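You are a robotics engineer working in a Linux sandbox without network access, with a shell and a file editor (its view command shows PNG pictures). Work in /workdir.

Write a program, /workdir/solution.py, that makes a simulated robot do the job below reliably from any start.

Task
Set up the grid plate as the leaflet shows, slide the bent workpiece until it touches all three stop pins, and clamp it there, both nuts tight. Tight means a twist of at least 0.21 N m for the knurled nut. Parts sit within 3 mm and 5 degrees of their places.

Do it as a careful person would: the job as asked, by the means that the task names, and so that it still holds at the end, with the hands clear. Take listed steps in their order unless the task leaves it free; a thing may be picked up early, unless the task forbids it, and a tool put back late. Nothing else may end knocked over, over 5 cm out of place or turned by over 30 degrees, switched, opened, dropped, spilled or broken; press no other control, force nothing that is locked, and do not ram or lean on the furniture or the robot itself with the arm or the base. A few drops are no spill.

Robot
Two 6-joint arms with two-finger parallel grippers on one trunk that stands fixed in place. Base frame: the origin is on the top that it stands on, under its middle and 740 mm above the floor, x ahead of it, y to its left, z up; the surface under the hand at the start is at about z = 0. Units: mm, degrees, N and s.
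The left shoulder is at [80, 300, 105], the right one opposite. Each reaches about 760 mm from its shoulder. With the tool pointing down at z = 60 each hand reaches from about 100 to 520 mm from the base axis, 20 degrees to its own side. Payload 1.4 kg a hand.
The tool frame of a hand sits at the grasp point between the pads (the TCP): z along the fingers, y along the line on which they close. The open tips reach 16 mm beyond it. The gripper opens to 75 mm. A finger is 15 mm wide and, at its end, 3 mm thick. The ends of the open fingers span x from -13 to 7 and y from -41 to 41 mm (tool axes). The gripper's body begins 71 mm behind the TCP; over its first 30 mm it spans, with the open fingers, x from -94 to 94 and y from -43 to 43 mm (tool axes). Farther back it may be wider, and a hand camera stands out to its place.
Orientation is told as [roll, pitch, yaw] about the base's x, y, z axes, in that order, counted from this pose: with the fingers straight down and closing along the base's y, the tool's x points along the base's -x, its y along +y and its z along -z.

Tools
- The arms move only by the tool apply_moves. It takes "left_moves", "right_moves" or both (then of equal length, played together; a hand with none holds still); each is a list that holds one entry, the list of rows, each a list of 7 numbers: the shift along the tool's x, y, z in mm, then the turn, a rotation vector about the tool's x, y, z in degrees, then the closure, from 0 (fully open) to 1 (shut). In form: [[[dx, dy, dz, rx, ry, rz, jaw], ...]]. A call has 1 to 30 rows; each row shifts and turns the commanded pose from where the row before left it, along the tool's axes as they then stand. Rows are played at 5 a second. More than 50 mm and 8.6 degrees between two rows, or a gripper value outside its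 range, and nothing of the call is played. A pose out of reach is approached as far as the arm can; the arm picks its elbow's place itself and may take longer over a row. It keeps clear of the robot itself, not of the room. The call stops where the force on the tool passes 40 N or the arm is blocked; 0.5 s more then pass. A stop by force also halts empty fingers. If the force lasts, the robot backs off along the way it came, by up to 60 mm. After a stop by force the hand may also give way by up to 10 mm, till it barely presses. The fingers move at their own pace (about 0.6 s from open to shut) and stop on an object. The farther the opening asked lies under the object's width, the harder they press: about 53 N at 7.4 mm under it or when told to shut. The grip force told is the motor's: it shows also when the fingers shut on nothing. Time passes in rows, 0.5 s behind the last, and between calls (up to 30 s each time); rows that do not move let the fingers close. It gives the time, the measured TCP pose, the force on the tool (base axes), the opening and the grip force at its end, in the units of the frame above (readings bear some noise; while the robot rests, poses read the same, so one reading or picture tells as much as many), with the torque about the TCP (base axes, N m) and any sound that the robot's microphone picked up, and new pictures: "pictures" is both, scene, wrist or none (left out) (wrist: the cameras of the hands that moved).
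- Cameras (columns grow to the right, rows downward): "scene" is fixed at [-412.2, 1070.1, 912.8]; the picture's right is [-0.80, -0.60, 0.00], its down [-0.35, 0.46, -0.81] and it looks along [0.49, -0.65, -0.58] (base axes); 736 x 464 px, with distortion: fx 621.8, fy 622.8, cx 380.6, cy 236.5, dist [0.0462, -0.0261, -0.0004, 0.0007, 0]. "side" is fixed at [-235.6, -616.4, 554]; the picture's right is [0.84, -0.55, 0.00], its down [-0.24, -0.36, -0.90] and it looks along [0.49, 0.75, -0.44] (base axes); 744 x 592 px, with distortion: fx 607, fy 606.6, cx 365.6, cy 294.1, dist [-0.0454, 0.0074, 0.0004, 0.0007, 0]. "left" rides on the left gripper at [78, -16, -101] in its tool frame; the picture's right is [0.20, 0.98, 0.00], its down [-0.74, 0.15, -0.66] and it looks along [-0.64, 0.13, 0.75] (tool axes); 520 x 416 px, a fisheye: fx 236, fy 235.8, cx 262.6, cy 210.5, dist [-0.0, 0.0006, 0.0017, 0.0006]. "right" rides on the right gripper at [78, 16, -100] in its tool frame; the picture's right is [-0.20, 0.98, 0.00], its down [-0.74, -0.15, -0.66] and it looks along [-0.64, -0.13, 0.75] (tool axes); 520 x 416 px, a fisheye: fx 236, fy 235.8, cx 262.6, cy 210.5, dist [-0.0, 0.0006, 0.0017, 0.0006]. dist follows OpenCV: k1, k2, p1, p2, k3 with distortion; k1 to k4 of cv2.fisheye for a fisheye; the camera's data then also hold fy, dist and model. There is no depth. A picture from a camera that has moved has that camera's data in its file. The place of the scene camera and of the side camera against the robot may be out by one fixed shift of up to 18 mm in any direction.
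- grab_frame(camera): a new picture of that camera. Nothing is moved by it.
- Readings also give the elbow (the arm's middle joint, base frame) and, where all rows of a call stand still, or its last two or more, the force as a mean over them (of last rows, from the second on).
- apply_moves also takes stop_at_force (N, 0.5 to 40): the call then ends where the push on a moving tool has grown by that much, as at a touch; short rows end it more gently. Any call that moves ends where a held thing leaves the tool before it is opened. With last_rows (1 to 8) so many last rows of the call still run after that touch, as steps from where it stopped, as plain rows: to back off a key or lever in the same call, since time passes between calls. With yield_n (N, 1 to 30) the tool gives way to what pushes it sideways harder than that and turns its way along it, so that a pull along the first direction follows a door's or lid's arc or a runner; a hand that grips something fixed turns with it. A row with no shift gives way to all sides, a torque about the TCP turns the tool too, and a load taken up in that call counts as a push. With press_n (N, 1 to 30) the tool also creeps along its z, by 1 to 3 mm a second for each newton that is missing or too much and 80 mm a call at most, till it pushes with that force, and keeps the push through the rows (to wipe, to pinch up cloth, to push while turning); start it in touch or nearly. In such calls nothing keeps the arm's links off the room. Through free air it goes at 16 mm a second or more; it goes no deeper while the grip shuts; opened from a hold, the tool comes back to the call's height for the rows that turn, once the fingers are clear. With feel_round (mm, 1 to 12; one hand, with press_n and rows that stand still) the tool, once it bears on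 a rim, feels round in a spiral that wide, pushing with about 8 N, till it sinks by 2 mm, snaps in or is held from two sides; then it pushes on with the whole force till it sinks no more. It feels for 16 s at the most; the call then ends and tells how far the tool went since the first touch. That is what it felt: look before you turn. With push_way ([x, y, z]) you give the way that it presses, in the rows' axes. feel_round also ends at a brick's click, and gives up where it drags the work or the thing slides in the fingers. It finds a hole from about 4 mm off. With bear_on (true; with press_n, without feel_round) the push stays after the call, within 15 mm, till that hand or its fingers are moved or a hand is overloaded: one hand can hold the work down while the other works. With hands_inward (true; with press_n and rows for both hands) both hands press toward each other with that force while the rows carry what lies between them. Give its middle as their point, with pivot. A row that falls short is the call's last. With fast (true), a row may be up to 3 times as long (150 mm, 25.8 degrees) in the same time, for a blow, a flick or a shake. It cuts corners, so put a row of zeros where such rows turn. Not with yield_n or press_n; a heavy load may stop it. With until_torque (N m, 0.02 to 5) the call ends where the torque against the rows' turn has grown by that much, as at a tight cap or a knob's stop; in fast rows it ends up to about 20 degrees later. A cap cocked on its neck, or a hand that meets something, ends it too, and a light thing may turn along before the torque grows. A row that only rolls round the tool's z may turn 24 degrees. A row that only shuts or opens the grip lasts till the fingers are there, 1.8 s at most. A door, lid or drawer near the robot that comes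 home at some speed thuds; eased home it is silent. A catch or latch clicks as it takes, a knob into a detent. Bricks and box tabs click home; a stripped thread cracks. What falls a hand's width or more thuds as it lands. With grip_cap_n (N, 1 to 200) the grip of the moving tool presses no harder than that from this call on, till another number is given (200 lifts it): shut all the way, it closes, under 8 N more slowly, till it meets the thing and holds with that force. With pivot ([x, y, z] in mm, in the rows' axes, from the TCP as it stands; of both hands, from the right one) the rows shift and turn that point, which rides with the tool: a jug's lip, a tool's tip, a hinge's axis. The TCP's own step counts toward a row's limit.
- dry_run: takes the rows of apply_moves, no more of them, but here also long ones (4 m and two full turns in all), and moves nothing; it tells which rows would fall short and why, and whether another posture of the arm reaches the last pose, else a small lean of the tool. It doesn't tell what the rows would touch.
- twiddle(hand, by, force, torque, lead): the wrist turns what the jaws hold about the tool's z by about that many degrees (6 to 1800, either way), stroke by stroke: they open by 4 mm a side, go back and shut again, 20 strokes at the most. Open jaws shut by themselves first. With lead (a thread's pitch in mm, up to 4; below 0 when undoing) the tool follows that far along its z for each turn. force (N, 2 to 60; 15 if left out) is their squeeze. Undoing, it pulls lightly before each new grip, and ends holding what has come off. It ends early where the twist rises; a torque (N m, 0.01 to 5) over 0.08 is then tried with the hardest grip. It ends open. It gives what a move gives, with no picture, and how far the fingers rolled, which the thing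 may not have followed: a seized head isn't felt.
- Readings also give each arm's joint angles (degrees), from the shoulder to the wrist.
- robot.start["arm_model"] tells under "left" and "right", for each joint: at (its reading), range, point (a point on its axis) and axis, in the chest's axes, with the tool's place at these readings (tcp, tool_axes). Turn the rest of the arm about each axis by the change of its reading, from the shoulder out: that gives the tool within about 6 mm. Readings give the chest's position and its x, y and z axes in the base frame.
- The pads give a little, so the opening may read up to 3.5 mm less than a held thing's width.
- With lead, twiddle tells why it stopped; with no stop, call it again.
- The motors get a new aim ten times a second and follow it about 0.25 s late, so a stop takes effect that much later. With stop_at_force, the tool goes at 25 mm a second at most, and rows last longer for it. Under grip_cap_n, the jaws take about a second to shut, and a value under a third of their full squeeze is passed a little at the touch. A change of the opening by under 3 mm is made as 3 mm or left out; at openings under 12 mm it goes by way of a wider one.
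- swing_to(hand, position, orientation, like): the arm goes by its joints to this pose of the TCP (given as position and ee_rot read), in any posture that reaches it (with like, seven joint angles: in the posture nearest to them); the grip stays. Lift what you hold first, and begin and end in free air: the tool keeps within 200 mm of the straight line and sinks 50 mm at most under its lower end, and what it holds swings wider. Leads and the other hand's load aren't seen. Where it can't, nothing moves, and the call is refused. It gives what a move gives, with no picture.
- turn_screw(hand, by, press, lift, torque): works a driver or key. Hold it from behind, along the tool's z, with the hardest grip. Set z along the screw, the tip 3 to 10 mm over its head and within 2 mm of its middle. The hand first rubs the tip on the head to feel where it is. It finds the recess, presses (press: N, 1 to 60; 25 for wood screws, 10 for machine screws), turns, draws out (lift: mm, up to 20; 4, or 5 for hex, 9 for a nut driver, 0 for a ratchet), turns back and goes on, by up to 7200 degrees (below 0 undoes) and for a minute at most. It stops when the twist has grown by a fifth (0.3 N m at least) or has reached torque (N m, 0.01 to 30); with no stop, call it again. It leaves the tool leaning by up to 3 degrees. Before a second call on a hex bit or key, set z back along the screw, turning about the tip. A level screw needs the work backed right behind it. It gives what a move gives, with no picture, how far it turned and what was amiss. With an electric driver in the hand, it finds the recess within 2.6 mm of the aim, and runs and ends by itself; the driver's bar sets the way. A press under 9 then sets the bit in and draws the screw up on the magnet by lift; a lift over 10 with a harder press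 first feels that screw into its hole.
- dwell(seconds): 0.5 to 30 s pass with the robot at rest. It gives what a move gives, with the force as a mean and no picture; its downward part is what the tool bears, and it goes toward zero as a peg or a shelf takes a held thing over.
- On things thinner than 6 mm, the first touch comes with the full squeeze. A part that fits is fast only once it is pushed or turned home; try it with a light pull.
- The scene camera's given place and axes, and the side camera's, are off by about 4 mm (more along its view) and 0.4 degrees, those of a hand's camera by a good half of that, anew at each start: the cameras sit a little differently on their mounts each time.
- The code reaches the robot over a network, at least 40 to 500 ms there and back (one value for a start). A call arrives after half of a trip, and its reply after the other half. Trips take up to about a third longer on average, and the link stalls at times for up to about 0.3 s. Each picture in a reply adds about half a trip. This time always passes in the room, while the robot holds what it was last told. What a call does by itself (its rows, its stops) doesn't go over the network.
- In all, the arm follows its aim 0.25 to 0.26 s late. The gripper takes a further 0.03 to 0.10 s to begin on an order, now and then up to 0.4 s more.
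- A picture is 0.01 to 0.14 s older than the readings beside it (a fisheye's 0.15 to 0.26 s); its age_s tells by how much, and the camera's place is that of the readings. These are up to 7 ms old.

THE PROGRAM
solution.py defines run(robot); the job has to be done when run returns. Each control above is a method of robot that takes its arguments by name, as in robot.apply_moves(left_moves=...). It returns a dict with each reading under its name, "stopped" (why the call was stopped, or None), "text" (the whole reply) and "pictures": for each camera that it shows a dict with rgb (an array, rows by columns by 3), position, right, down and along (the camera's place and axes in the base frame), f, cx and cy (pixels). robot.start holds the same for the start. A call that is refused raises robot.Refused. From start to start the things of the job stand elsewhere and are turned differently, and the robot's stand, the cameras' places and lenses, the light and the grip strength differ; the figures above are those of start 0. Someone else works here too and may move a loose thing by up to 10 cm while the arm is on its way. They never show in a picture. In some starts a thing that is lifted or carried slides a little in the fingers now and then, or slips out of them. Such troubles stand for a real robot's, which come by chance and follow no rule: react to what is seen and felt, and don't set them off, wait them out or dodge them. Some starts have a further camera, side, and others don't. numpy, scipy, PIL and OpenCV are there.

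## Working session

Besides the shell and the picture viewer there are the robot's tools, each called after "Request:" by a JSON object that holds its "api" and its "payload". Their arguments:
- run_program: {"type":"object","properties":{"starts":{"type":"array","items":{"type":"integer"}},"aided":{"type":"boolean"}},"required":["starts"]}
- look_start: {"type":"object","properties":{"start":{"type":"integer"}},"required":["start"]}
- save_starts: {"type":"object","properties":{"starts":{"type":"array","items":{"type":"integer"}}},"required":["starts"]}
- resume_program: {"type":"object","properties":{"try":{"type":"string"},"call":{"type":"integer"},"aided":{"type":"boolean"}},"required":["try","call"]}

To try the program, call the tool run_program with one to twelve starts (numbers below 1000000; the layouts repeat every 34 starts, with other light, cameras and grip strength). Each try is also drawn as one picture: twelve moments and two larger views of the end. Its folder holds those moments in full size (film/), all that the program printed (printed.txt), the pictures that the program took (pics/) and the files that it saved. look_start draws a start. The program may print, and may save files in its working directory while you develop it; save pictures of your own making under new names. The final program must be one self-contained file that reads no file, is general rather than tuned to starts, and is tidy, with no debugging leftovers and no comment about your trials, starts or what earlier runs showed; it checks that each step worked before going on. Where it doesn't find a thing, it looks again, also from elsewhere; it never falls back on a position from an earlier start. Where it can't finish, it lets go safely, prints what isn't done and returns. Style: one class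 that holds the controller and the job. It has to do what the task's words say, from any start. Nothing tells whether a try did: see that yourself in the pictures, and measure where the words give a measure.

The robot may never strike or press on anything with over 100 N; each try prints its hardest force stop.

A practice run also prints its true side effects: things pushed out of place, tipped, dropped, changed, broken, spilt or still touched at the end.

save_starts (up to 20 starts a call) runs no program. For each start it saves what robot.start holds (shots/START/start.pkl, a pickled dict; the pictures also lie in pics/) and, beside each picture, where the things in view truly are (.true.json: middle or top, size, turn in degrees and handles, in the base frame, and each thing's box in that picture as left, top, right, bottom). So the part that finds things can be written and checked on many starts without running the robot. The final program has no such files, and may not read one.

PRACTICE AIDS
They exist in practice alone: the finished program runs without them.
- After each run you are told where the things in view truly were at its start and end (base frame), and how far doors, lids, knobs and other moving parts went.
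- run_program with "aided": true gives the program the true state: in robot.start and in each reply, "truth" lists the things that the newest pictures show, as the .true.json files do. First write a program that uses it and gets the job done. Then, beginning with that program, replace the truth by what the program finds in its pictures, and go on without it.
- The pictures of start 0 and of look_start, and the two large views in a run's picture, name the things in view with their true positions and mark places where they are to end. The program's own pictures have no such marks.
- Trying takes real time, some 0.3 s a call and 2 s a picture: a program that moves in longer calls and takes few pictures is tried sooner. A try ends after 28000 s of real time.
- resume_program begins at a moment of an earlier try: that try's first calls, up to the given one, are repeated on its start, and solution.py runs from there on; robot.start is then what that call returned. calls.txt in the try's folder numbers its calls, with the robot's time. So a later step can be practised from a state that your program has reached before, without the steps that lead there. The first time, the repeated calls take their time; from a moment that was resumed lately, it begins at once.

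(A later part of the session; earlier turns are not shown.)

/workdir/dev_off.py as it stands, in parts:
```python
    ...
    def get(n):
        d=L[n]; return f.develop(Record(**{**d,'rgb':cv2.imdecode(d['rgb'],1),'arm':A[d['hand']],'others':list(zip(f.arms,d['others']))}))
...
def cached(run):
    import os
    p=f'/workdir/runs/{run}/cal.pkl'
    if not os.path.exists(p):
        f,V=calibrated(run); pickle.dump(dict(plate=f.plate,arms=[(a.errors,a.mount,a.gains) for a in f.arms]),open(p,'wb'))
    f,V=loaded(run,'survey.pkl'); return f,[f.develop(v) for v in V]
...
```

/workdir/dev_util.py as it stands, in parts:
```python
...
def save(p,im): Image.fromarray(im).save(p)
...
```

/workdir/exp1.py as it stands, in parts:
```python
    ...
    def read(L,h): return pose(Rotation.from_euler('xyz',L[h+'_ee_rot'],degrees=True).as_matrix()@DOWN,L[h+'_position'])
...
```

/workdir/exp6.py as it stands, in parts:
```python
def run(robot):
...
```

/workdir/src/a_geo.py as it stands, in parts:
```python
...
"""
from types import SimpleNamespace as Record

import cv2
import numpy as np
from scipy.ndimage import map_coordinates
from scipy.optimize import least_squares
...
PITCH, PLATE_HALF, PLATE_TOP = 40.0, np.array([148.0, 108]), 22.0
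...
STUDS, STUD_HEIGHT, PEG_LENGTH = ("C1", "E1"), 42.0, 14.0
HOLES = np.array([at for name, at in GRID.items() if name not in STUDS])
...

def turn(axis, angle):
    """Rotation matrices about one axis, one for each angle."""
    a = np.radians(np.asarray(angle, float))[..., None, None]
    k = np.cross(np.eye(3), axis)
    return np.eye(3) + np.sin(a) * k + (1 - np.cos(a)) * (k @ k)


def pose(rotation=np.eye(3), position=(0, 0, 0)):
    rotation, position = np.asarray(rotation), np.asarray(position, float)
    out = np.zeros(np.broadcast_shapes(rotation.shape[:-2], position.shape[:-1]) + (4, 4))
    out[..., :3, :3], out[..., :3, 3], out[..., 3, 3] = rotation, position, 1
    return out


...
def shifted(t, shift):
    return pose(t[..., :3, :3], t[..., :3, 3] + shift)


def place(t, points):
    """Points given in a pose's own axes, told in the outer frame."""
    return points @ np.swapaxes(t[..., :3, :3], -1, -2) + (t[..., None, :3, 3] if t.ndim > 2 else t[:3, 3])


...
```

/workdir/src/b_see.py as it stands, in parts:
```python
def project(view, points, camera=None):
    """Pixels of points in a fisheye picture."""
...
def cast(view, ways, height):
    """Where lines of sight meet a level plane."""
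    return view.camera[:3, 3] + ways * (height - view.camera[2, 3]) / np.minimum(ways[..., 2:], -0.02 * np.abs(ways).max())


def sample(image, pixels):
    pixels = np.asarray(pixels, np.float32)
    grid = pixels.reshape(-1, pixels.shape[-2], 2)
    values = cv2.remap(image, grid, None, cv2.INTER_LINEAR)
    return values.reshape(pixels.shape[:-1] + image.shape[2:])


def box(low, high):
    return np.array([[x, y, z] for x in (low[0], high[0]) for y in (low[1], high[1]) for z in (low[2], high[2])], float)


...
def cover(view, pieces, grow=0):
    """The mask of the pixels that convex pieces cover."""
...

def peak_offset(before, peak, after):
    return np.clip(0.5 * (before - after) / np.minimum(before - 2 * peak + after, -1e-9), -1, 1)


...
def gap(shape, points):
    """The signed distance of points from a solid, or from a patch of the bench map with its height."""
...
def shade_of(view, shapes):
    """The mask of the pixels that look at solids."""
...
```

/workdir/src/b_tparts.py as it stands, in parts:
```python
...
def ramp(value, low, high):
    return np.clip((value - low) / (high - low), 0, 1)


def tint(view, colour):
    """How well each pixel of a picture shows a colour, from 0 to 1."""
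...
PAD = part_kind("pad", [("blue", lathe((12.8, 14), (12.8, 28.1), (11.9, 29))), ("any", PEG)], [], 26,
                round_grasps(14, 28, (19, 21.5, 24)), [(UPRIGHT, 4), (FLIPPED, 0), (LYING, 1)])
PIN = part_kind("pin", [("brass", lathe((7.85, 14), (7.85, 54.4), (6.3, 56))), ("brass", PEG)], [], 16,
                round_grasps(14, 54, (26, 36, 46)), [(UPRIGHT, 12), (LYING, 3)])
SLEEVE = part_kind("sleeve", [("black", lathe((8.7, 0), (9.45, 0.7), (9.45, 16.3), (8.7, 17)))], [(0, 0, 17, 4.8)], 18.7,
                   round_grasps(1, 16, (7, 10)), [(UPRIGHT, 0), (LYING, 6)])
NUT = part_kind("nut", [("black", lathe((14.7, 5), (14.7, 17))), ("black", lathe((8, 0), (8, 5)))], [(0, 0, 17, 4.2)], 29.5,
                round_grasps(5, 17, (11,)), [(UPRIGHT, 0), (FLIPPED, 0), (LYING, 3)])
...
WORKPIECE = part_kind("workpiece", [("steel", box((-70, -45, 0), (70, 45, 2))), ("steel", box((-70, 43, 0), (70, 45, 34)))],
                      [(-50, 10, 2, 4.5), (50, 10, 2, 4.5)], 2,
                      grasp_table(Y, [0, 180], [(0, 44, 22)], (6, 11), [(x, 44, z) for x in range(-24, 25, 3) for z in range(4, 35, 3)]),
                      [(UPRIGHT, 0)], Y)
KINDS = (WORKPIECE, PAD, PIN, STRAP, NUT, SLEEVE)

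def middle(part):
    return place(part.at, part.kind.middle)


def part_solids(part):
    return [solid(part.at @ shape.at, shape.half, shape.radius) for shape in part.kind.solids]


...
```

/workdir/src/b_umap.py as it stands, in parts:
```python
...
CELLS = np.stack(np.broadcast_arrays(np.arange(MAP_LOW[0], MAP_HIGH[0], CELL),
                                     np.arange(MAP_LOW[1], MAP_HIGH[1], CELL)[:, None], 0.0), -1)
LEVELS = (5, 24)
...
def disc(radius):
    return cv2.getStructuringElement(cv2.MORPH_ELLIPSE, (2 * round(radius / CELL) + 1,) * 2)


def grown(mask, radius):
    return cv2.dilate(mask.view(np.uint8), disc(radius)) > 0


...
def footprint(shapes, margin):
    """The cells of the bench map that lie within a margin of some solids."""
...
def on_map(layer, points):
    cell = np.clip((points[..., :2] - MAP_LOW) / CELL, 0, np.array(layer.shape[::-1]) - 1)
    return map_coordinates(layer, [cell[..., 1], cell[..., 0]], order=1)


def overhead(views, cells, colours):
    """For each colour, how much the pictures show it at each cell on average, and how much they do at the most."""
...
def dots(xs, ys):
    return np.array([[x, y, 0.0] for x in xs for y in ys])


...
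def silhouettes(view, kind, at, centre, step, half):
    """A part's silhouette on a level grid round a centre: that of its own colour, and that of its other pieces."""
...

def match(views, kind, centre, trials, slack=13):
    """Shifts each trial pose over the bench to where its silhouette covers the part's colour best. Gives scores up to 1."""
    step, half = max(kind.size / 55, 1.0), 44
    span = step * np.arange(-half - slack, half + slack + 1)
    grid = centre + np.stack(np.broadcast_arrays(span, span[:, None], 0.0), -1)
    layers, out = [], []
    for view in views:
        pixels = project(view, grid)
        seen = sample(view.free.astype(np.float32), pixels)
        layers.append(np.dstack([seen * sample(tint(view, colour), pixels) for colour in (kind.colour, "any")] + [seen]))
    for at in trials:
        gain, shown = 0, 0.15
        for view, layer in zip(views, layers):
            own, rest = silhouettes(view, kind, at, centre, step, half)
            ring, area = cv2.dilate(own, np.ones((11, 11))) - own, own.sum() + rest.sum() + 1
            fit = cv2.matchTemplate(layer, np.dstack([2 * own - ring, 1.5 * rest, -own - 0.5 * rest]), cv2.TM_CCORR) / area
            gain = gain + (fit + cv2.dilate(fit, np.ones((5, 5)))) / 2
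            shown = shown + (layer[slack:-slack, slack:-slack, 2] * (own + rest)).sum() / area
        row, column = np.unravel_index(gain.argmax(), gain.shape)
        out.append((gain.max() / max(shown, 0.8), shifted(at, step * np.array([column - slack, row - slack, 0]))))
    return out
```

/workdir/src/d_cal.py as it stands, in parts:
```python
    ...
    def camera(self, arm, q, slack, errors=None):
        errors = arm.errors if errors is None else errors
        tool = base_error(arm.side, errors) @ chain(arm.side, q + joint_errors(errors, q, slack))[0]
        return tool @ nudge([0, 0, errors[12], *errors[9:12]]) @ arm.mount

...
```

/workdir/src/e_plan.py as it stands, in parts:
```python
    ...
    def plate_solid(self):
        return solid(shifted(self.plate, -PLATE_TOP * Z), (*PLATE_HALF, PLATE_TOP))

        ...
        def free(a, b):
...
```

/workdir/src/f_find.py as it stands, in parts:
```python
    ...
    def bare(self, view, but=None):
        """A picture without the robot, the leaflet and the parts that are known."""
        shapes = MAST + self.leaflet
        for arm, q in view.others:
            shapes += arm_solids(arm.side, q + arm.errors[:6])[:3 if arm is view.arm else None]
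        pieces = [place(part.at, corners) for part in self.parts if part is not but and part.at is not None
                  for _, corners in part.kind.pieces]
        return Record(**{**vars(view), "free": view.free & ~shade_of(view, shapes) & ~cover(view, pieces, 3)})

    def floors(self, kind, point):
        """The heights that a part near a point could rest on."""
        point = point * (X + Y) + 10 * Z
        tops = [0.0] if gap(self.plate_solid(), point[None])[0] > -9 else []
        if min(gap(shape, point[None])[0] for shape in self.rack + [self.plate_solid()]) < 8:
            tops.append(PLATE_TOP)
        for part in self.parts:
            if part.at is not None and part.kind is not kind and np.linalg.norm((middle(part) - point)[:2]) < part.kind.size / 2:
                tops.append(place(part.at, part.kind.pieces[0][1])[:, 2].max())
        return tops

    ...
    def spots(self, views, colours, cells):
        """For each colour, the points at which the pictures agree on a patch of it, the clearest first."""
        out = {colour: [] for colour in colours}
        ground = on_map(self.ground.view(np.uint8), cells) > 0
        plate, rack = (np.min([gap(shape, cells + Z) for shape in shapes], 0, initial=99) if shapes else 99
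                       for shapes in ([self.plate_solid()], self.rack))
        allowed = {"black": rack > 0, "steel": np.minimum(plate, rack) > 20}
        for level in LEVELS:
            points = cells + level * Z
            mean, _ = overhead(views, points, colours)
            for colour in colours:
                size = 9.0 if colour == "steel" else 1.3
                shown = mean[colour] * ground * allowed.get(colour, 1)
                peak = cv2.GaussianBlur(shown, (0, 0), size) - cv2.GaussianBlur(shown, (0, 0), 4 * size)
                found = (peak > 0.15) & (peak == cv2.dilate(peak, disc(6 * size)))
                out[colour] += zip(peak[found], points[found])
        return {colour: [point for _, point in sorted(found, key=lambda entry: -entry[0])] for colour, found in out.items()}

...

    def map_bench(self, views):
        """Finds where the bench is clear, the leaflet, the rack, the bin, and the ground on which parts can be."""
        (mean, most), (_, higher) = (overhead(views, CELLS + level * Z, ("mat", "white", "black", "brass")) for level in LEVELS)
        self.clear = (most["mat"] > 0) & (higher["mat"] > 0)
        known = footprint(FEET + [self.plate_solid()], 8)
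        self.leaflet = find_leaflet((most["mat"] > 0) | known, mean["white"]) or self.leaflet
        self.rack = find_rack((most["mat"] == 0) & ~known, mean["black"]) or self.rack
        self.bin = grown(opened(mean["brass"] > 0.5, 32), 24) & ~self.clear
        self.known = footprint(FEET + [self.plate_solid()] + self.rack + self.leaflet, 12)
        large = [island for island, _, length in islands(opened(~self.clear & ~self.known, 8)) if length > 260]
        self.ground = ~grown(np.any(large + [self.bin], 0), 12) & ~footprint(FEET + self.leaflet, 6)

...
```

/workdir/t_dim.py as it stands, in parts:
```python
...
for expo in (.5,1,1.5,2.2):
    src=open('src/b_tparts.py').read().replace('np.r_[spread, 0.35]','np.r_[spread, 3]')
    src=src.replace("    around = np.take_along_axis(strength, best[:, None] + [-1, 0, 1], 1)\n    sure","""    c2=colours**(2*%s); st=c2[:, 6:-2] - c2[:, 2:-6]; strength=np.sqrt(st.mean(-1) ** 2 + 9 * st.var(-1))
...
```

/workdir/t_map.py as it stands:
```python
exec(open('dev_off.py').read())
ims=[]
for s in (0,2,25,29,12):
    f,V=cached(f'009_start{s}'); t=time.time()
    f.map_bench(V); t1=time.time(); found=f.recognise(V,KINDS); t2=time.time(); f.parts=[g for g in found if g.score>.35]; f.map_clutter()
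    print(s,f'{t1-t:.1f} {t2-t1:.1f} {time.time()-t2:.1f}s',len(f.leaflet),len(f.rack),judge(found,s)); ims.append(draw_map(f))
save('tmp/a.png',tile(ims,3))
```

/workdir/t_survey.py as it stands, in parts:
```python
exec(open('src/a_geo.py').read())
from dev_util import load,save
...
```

```bash
cd /workdir && python - <<'EOF'
s=open('src/f_find.py').read()
a=s.index('    def floors(self'); b=s.index('    def map_bench')
new='''    def supports(self, but=None):
        """The solids on which a part could come to rest."""
        return self.rack + [self.plate_solid()] + [
            part_solids(part)[0] for part in self.parts if part is not but and part.home and part.kind in (PAD, WORKPIECE)]

    def trials(self, kind, view, point, leaning):
        """Poses in which a picture would show a part at a point, each with a handicap for being unlikely."""
        turns = [(stance[:3, :3], 0.01 * k + 0.005 * cost * bool(k)) for k, (stance, cost) in enumerate(kind.stances)]
        if leaning:
            axes, tilts = ([Y], (25, 45, 65, 115, 135)) if kind.closing is None else ([X, -X, Y, -Y], (18,))
            turns += [(turn(axis, tilt), 0.06) for axis in axes for tilt in tilts]
        floors = {0.0} | {round(shape.at[2, 3] + shape.half[2]) for shape in self.supports() if gap(shape, point[None])[0] < 45}
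        out = []
        for rotation, handicap in turns:
            even = kind.closing is None and abs(rotation[2, 2]) > 0.99
            for turned in turn(Z, np.arange(0, 360, 360 if even else 15)) @ rotation:
                lowest = (kind.corners @ turned[2]).min()
                out += [(turned, floor - lowest, handicap) for floor in floors]
        if kind in (PAD, PIN) and PLATE_TOP in floors:
            out.append((np.eye(3), PLATE_TOP - PEG_LENGTH, -0.02))
        return [(pose(turned, cast(view, point - view.camera[:3, 3], z + turned[2] @ kind.middle) - turned @ kind.middle), handicap)
                for turned, z, handicap in out]

    def stands(self, part):
        """Whether a part could be at a pose: on free ground, not inside anything, and borne by something."""
        corners, centre, supports = place(part.at, part.kind.corners), middle(part), self.supports()
        lowest = corners[:, 2].min()
        if not on_map(self.ground.view(np.uint8), centre[None])[0]:
            return False
        if abs(lowest - PLATE_TOP + PEG_LENGTH) < 1 and part.kind in (PAD, PIN):
            return np.linalg.norm(place(self.plate, HOLES) - centre * (X + Y) - PLATE_TOP * Z, axis=1).min() < 8
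        under = np.array([[*centre[:2], lowest - 1]])
        bearers = [shape for shape in supports if not (part.kind.colour == "black" and shape in self.rack)]
        return (min(gap(shape, corners[corners[:, 2] > lowest + 4]).min() for shape in supports) > -4
                and (lowest < 2 or min(gap(shape, under)[0] for shape in bearers) < 0))

    def explain(self, views, kinds, point, leaning=False):
        """The kinds and poses that explain what the pictures show at a point, as parts with a score, best first."""
        def worth(view):
            sight = point - view.camera[:3, 3]
            around = project(view, point + dots((-0.4, 0, 0.4), (-0.4, 0, 0.4)) * kinds[0].size)
            return sample(view.free.astype(np.float32), around).mean() ** 2 * np.maximum(-sight[2], 0) / np.linalg.norm(sight) ** 2.5

        views = sorted(views, key=worth, reverse=True)[:4]
        views = [view for view in views if worth(view) >= 0.3 * worth(views[0])]
        out = []
        for kind in kinds:
            poses, handicaps = zip(*self.trials(kind, views[0], point, leaning))
            out += [new_part(kind, at, score - handicap) for (score, at), handicap in zip(match(views, kind, point, poses), handicaps)]
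        return filter(self.stands, sorted(out, key=lambda guess: -guess.score))

    def spots(self, views, colours, cells):
        """For each colour, the points at which the pictures agree on a patch of it, the clearest first."""
        out = {colour: [] for colour in colours}
        ground = on_map(self.ground.view(np.uint8), cells) > 0
        plate, rack = (on_map(footprint(shapes, 6).view(np.uint8), cells) > 0 for shapes in ([self.plate_solid()], self.rack))
        allowed = {"black": ~rack, "steel": ~grown(plate | rack, 12)}
        for level in LEVELS:
            points = cells + level * Z
            mean, most = overhead(views, points, colours + ["mat"])
            for colour in colours:
                size = 9.0 if colour == "steel" else 1.3
                shown = mean[colour] * (most["mat"] == 0) * ground * allowed.get(colour, 1)
                peak = cv2.GaussianBlur(shown, (0, 0), size) - cv2.GaussianBlur(shown, (0, 0), 4 * size)
                found = (peak > 0.15) & (peak == cv2.dilate(peak, disc(6 * size)))
                out[colour] += zip(peak[found], points[found])
        return {colour: [point for _, point in sorted(found, key=lambda entry: -entry[0])] for colour, found in out.items()}

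    def recognise(self, views, kinds, cells=CELLS, but=None):
        """Parts that the pictures show and that are not known yet, of some kinds and their like in colour, best first."""
        views, found = [self.bare(view, but) for view in views], []
        for colour, points in self.spots(views, list(dict.fromkeys(kind.colour for kind in kinds)), cells).items():
            alike, left = [kind for kind in KINDS if kind.colour == colour], views
            for point in points[:20]:
                if not any(sample(view.free * tint(view, colour), project(view, point[None]))[0] > 0.2 for view in left):
                    continue
                guess = next(self.explain(left, alike, point), None)
                if colour != "black" and (guess is None or guess.score < 0.45):
                    guess = next(self.explain(left, alike, point, True), None)
                if guess and guess.score > 0.15:
                    found.append(guess)
                    left = [masked(view, cover(view, part_pieces(guess), 3)) for view in left]
        return sorted(found, key=lambda guess: -guess.score)

'''
s=s[:a]+new+s[b:]
s=s.replace('''        pieces = [place(part.at, corners) for part in self.parts if part is not but and part.at is not None
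                  for _, corners in part.kind.pieces]
        return Record(**{**vars(view), "free": view.free & ~shade_of(view, shapes) & ~cover(view, pieces, 3)})''',
'''        pieces = [piece for part in self.parts if part is not but for piece in part_pieces(part)]
        return masked(view, shade_of(view, shapes) | cover(view, pieces, 3))''')
open('src/f_find.py','w').write(s)
s=open('src/b_tparts.py').read()
s=s.replace('''def middle(part):''','''class Record:
    pass


def new_part(kind, at, score):
    """A part: its pose, how well it was recognised, its pose in the hand that holds it, and the hole that is its home."""
    return Record(kind=kind, at=at, score=score, grip=None, home=None)


def part_pieces(part):
    return [place(part.at, corners) for _, corners in part.kind.pieces]


def middle(part):''').replace('class Record:\n    pass\n\n\n','')
open('src/b_tparts.py','w').write(s)
s=open('src/a_geo.py').read()
s=s.replace('from types import SimpleNamespace as Record\n\n','')
s=s.replace('''def turn(axis, angle):''','''class Record:
    """Named values. Two records are equal only if they are the same one."""

    def __init__(self, **values):
        vars(self).update(values)


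def turn(axis, angle):''')
open('src/a_geo.py','w').write(s)
s=open('src/b_see.py').read()
s=s.replace('''def peak_offset(''','''def masked(view, hidden):
    return Record(**{**vars(view), "free": view.free & ~hidden})


def peak_offset(''')
open('src/b_see.py','w').write(s)
s=open('src/b_umap.py').read()
s=s.replace('def match(views, kind, centre, trials, slack=13):','def match(views, kind, centre, trials, slack=8):')
s=s.replace('step, half = max(kind.size / 55, 1.0), 44','step, half = max(kind.size / 36, 1.0), 28')
s=s.replace('np.ones((11, 11))','np.ones((9, 9))').replace('cv2.dilate(fit, np.ones((5, 5)))','cv2.dilate(fit, np.ones((3, 3)))')
open('src/b_umap.py','w').write(s)
EOF
python t_map.py
```

```text
0 1.7 20.7 0.2s 1 1 pad 0.74/5 pad 0.79/4 pad 0.80/5 pin 0.44/5 pin 0.40/6 pin 0.43/5 wor 0.87/4 MISS:sleeve[84.0, 55.0, 9.0] str 0.63/2 YAW-172 sle 0.25/3 str 0.76/3 MISS:nut[303.0, -60.0, 9.0] nut 0.71/4 || 
2 1.6 15.2 0.1s 1 1 pad 0.82/1 pad 0.80/2 pad 0.64/3 pin 0.48/1 pin 0.52/2 pin 0.42/2 wor 0.46/4 sle 0.41/2 str 0.60/4 MISS:sleeve[422.0, -559.0, 9.0] str 0.70/3 nut 0.54/1 nut 0.59/3 || sle 0.36@738,-108 sle 0.34@173,-317 sle 0.19@196,-311
25 1.2 16.8 0.1s 1 1 pad 0.78/4 pad 0.78/4 pad 0.75/3 pin 0.44/3 pin 0.56/1 pin 0.41/4 wor 0.65/2 sle 0.30/3 str 0.64/2 sle 0.23/3 TILT90vs0 str 0.65/8 YAW-174 nut 0.76/2 nut 0.68/3 TILT180vs0 || nut 0.52@212,-282
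29 1.2 15.5 0.1s 1 1 pad 0.79/4 pad 0.78/2 pad 0.77/4 pin 0.49/4 pin 0.60/5 pin 0.46/3 wor 0.82/4 sle 0.49/2 str 0.64/3 MISS:sleeve[445.0, -69.0, 9.0] str 0.61/3 nut 0.80/3 TILT180vs0 nut 0.70/5 TILT180vs0 || 
12 1.4 16.8 0.1s 1 1 pad 0.63/13 TILT90vs0 pad 0.70/2 pad 0.40/1 pin 0.41/4 pin 0.47/3 pin 0.40/2 wor 0.80/5 MISS:sleeve[340.0, -151.0, 9.0] str 0.61/4 MISS:sleeve[472.0, 237.0, 9.0] str 0.70/1 nut 0.68/2 nut 0.65/2 || 
```

```bash
cd /workdir && cat > t_prof.py <<'EOF'
exec(open('dev_off.py').read())
import cProfile,pstats
f,V=cached('009_start0'); f.map_bench(V)
cProfile.run('found=f.recognise(V,KINDS)','tmp/prof'); pstats.Stats('tmp/prof').sort_stats('cumtime').print_stats(14)
B=[f.bare(v) for v in V]
S=f.spots(B,['black'],CELLS)['black']; print(len(S),[p.astype(int).tolist() for p in S[:30]])
for c in ((84,55,5),(303,-60,5)):
    for g in list(f.explain(B,[NUT,SLEEVE],np.array(c,float)))[:2]: print(g.kind.name,middle(g),g.score,g.at[:3,2])
m,most=overhead(B,CELLS+5*Z,['black','mat'])
im=np.dstack([m['black'],m['black']*(most['mat']==0),f.ground*.3]).transpose(1,0,2)[::-1,::-1]
save('tmp/a.png',cv2.resize((im*255).astype(np.uint8),None,fx=3,fy=3,interpolation=0)[60:,50:1100])
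EOF
python t_prof.py | grep -v '^$' | cut -c1-700 | tail -n +4
```

```text
   List reduced from 188 to 14 due to restriction <14>
   ncalls  tottime  percall  cumtime  percall filename:lineno(function)
        1    0.000    0.000   19.986   19.986 {built-in method builtins.exec}
        1    0.000    0.000   19.986   19.986 <string>:1(<module>)
        1    0.006    0.006   19.986   19.986 <string>:1205(recognise)
       37    0.008    0.000   18.413    0.498 <string>:1173(explain)
       56    0.737    0.013   18.124    0.324 <string>:741(match)
    13573   14.673    0.001   14.673    0.001 {matchTemplate}
    13573    0.367    0.000    1.498    0.000 <string>:730(silhouettes)
        1    0.016    0.016    1.129    1.129 <string>:1188(spots)
        2    0.226    0.113    0.973    0.486 <string>:673(overhead)
    15719    0.032    0.000    0.546    0.000 {built-in method builtins.sorted}
    93988    0.416    0.000    0.416    0.000 {method 'reduce' of 'numpy.ufunc' objects}
    19955    0.040    0.000    0.402    0.000 <string>:734(<lambda>)
      704    0.207    0.000    0.357    0.001 <string>:410(tint)
     1603    0.262    0.000    0.324    0.000 <string>:177(project)
89 [[60, 124, 24], [180, 328, 24], [108, -252, 24], [104, -236, 24], [52, 128, 5], [104, 224, 24], [256, 60, 24], [336, 56, 24], [216, 60, 24], [336, 260, 24], [256, 100, 24], [104, -348, 24], [340, 44, 5], [296, 56, 24], [336, 300, 24], [356, 44, 5], [256, 140, 24], [104, 188, 24], [172, 216, 24], [336, 180, 24], [336, 100, 24], [256, 180, 24], [216, 140, 24], [176, 56, 24], [336, 220, 24], [176, 260, 24], [296, 260, 24], [296, 100, 24], [436, -24, 24], [216, 100, 24]]
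sleeve [80.1  54.88  8.5 ] 0.41736856 [0. 0. 1.]
sleeve [80.39 54.3   9.45] 0.3719294 [-0.5   0.87  0.  ]
nut [299.48 -61.46  11.  ] 0.6343172 [0. 0. 1.]
nut [299.32 -59.86  14.7 ] 0.5779473 [0. 1. 0.]
```

View /workdir/tmp/a.png

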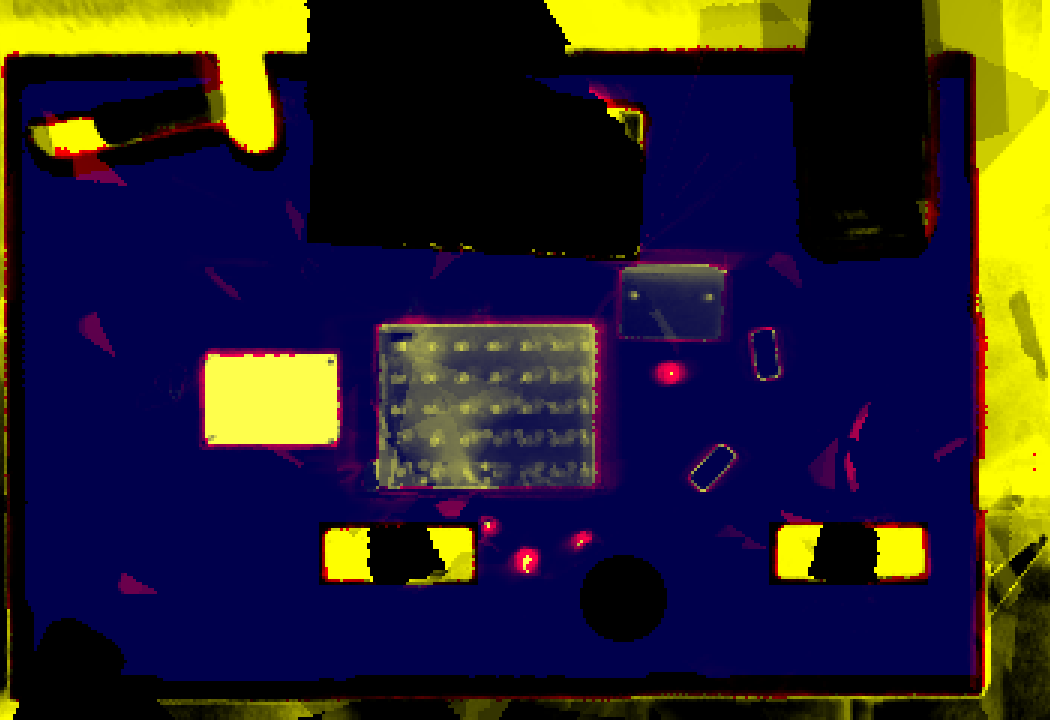

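```bash
cd /workdir && python - <<'EOF'
s=open('src/b_umap.py').read()
a=s.index('def match(')
s=s[:a]+'''def match(views, kind, centre, trials, slack=8):
    """Shifts each trial pose over the bench to where its silhouette covers the part's colour best. Gives scores up to 1."""
    step, half = max(kind.size / 36, 1.0), 28
    span = step * np.arange(-half - slack, half + slack + 1)
    grid = centre + np.stack(np.broadcast_arrays(span, span[:, None], 0.0), -1)
    gain, shown = 0, 0.15
    for view in views:
        pixels = project(view, grid)
        seen = sample(view.free.astype(np.float32), pixels)
        layers = np.array([seen * sample(tint(view, colour), pixels) for colour in (kind.colour, "any")] + [seen])
        windows = np.lib.stride_tricks.sliding_window_view(layers, (3, 2 * half + 1, 2 * half + 1))[0]
        own, rest = np.stack([silhouettes(view, kind, at, centre, step, half) for at in trials], 1)
        ring, area = maximum_filter(own, (1, 9, 9)) - own, (own + rest).sum((1, 2)) + 1
        patterns = np.stack([2 * own - ring, 1.5 * rest, -own - 0.5 * rest], 1).reshape(len(trials), -1) / area[:, None]
        fit = (patterns @ windows.reshape(-1, patterns.shape[1]).T).reshape(len(trials), *windows.shape[:2])
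        gain = gain + (fit + maximum_filter(fit, (1, 3, 3))) / 2
        shown = shown + (seen[slack:-slack, slack:-slack] * (own + rest)).sum((1, 2)) / area
    rows, columns = np.unravel_index(gain.reshape(len(trials), -1).argmax(1), gain.shape[1:])
    shifts = step * np.c_[columns - slack, rows - slack, 0 * rows]
    return gain.max((1, 2)) / np.maximum(shown, 0.8), shifted(np.array(trials), shifts)
'''
open('src/b_umap.py','w').write(s)
s=open('src/a_geo.py').read()
s=s.replace('import map_coordinates','import map_coordinates, maximum_filter'); open('src/a_geo.py','w').write(s)
s=open('src/f_find.py').read()
s=s.replace("for (score, at), handicap in zip(match(views, kind, point, poses), handicaps)]","for score, at, handicap in zip(*match(views, kind, point, poses), handicaps)]")
s=s.replace('''(most["mat"] == 0) * ground''','''ramp(mean["mat"], 0.6, 0.35) * ground''').replace("mean, most = overhead(views, points, colours","mean, _ = overhead(views, points, colours")
s=s.replace("found = (peak > 0.15) &","found = (peak > 0.17 + 0.25 * plate * (colour == \"black\")) &")
s=s.replace('''        return masked(view, shade_of(view, shapes) | cover(view, pieces, 3))''','''        out = masked(view, shade_of(view, shapes) | cover(view, pieces, 3))
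        darker = cv2.morphologyEx(cv2.GaussianBlur(view.light, (0, 0), 1), cv2.MORPH_BLACKHAT, np.ones((61, 61)))
        on_plate = cover(view, [place(self.plate, box((*-PLATE_HALF, -PLATE_TOP), (*PLATE_HALF, 0)))])
        out.tints = {"black": tint(view, "black") * np.where(on_plate, ramp(darker, 0.5, 0.9), 1)}
        return out''')
open('src/f_find.py','w').write(s)
EOF
python t_map.py
```

```text
0 2.2 7.9 0.1s 1 1 pad 0.73/5 pad 0.79/4 pad 0.80/5 pin 0.44/5 pin 0.38/10 TILT135vs0 pin 0.41/4 wor 0.87/4 sle 0.43/4 str 0.57/6 sle 0.22/3 str 0.76/3 nut 0.64/3 nut 0.64/4 || 
2 1.4 5.0 0.1s 1 1 pad 0.82/1 pad 0.80/2 pad 0.64/3 pin 0.48/1 pin 0.52/2 pin 0.42/2 wor 0.46/4 sle 0.41/2 str 0.65/0 sle 0.33/1 str 0.70/3 nut 0.67/1 nut 0.59/3 || sle 0.33@739,-108 sle 0.18@196,-312
25 1.3 4.8 0.1s 1 1 pad 0.78/4 pad 0.78/4 pad 0.75/3 pin 0.44/3 pin 0.56/1 pin 0.41/4 wor 0.66/2 sle 0.30/3 str 0.68/3 sle 0.23/3 TILT90vs0 str 0.65/8 YAW-174 nut 0.76/3 nut 0.68/3 TILT180vs0 || nut 0.30@183,-317
29 1.2 6.2 0.2s 1 1 pad 0.79/4 pad 0.65/2 pad 0.77/4 pin 0.48/4 pin 0.60/5 pin 0.46/3 wor 0.82/4 sle 0.49/2 str 0.62/2 sle 0.60/4 str 0.61/3 nut 0.66/7 TILT90vs0 nut 0.71/2 || 
12 2.0 6.0 0.2s 1 1 pad 0.63/13 TILT90vs0 pad 0.70/2 pad 0.40/1 pin 0.41/4 pin 0.47/3 pin 0.40/2 wor 0.80/5 sle 0.43/3 str 0.61/4 sle 0.46/2 str 0.70/1 nut 0.69/2 nut 0.65/2 || sle 0.32@160,-330 sle 0.17@179,304
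```

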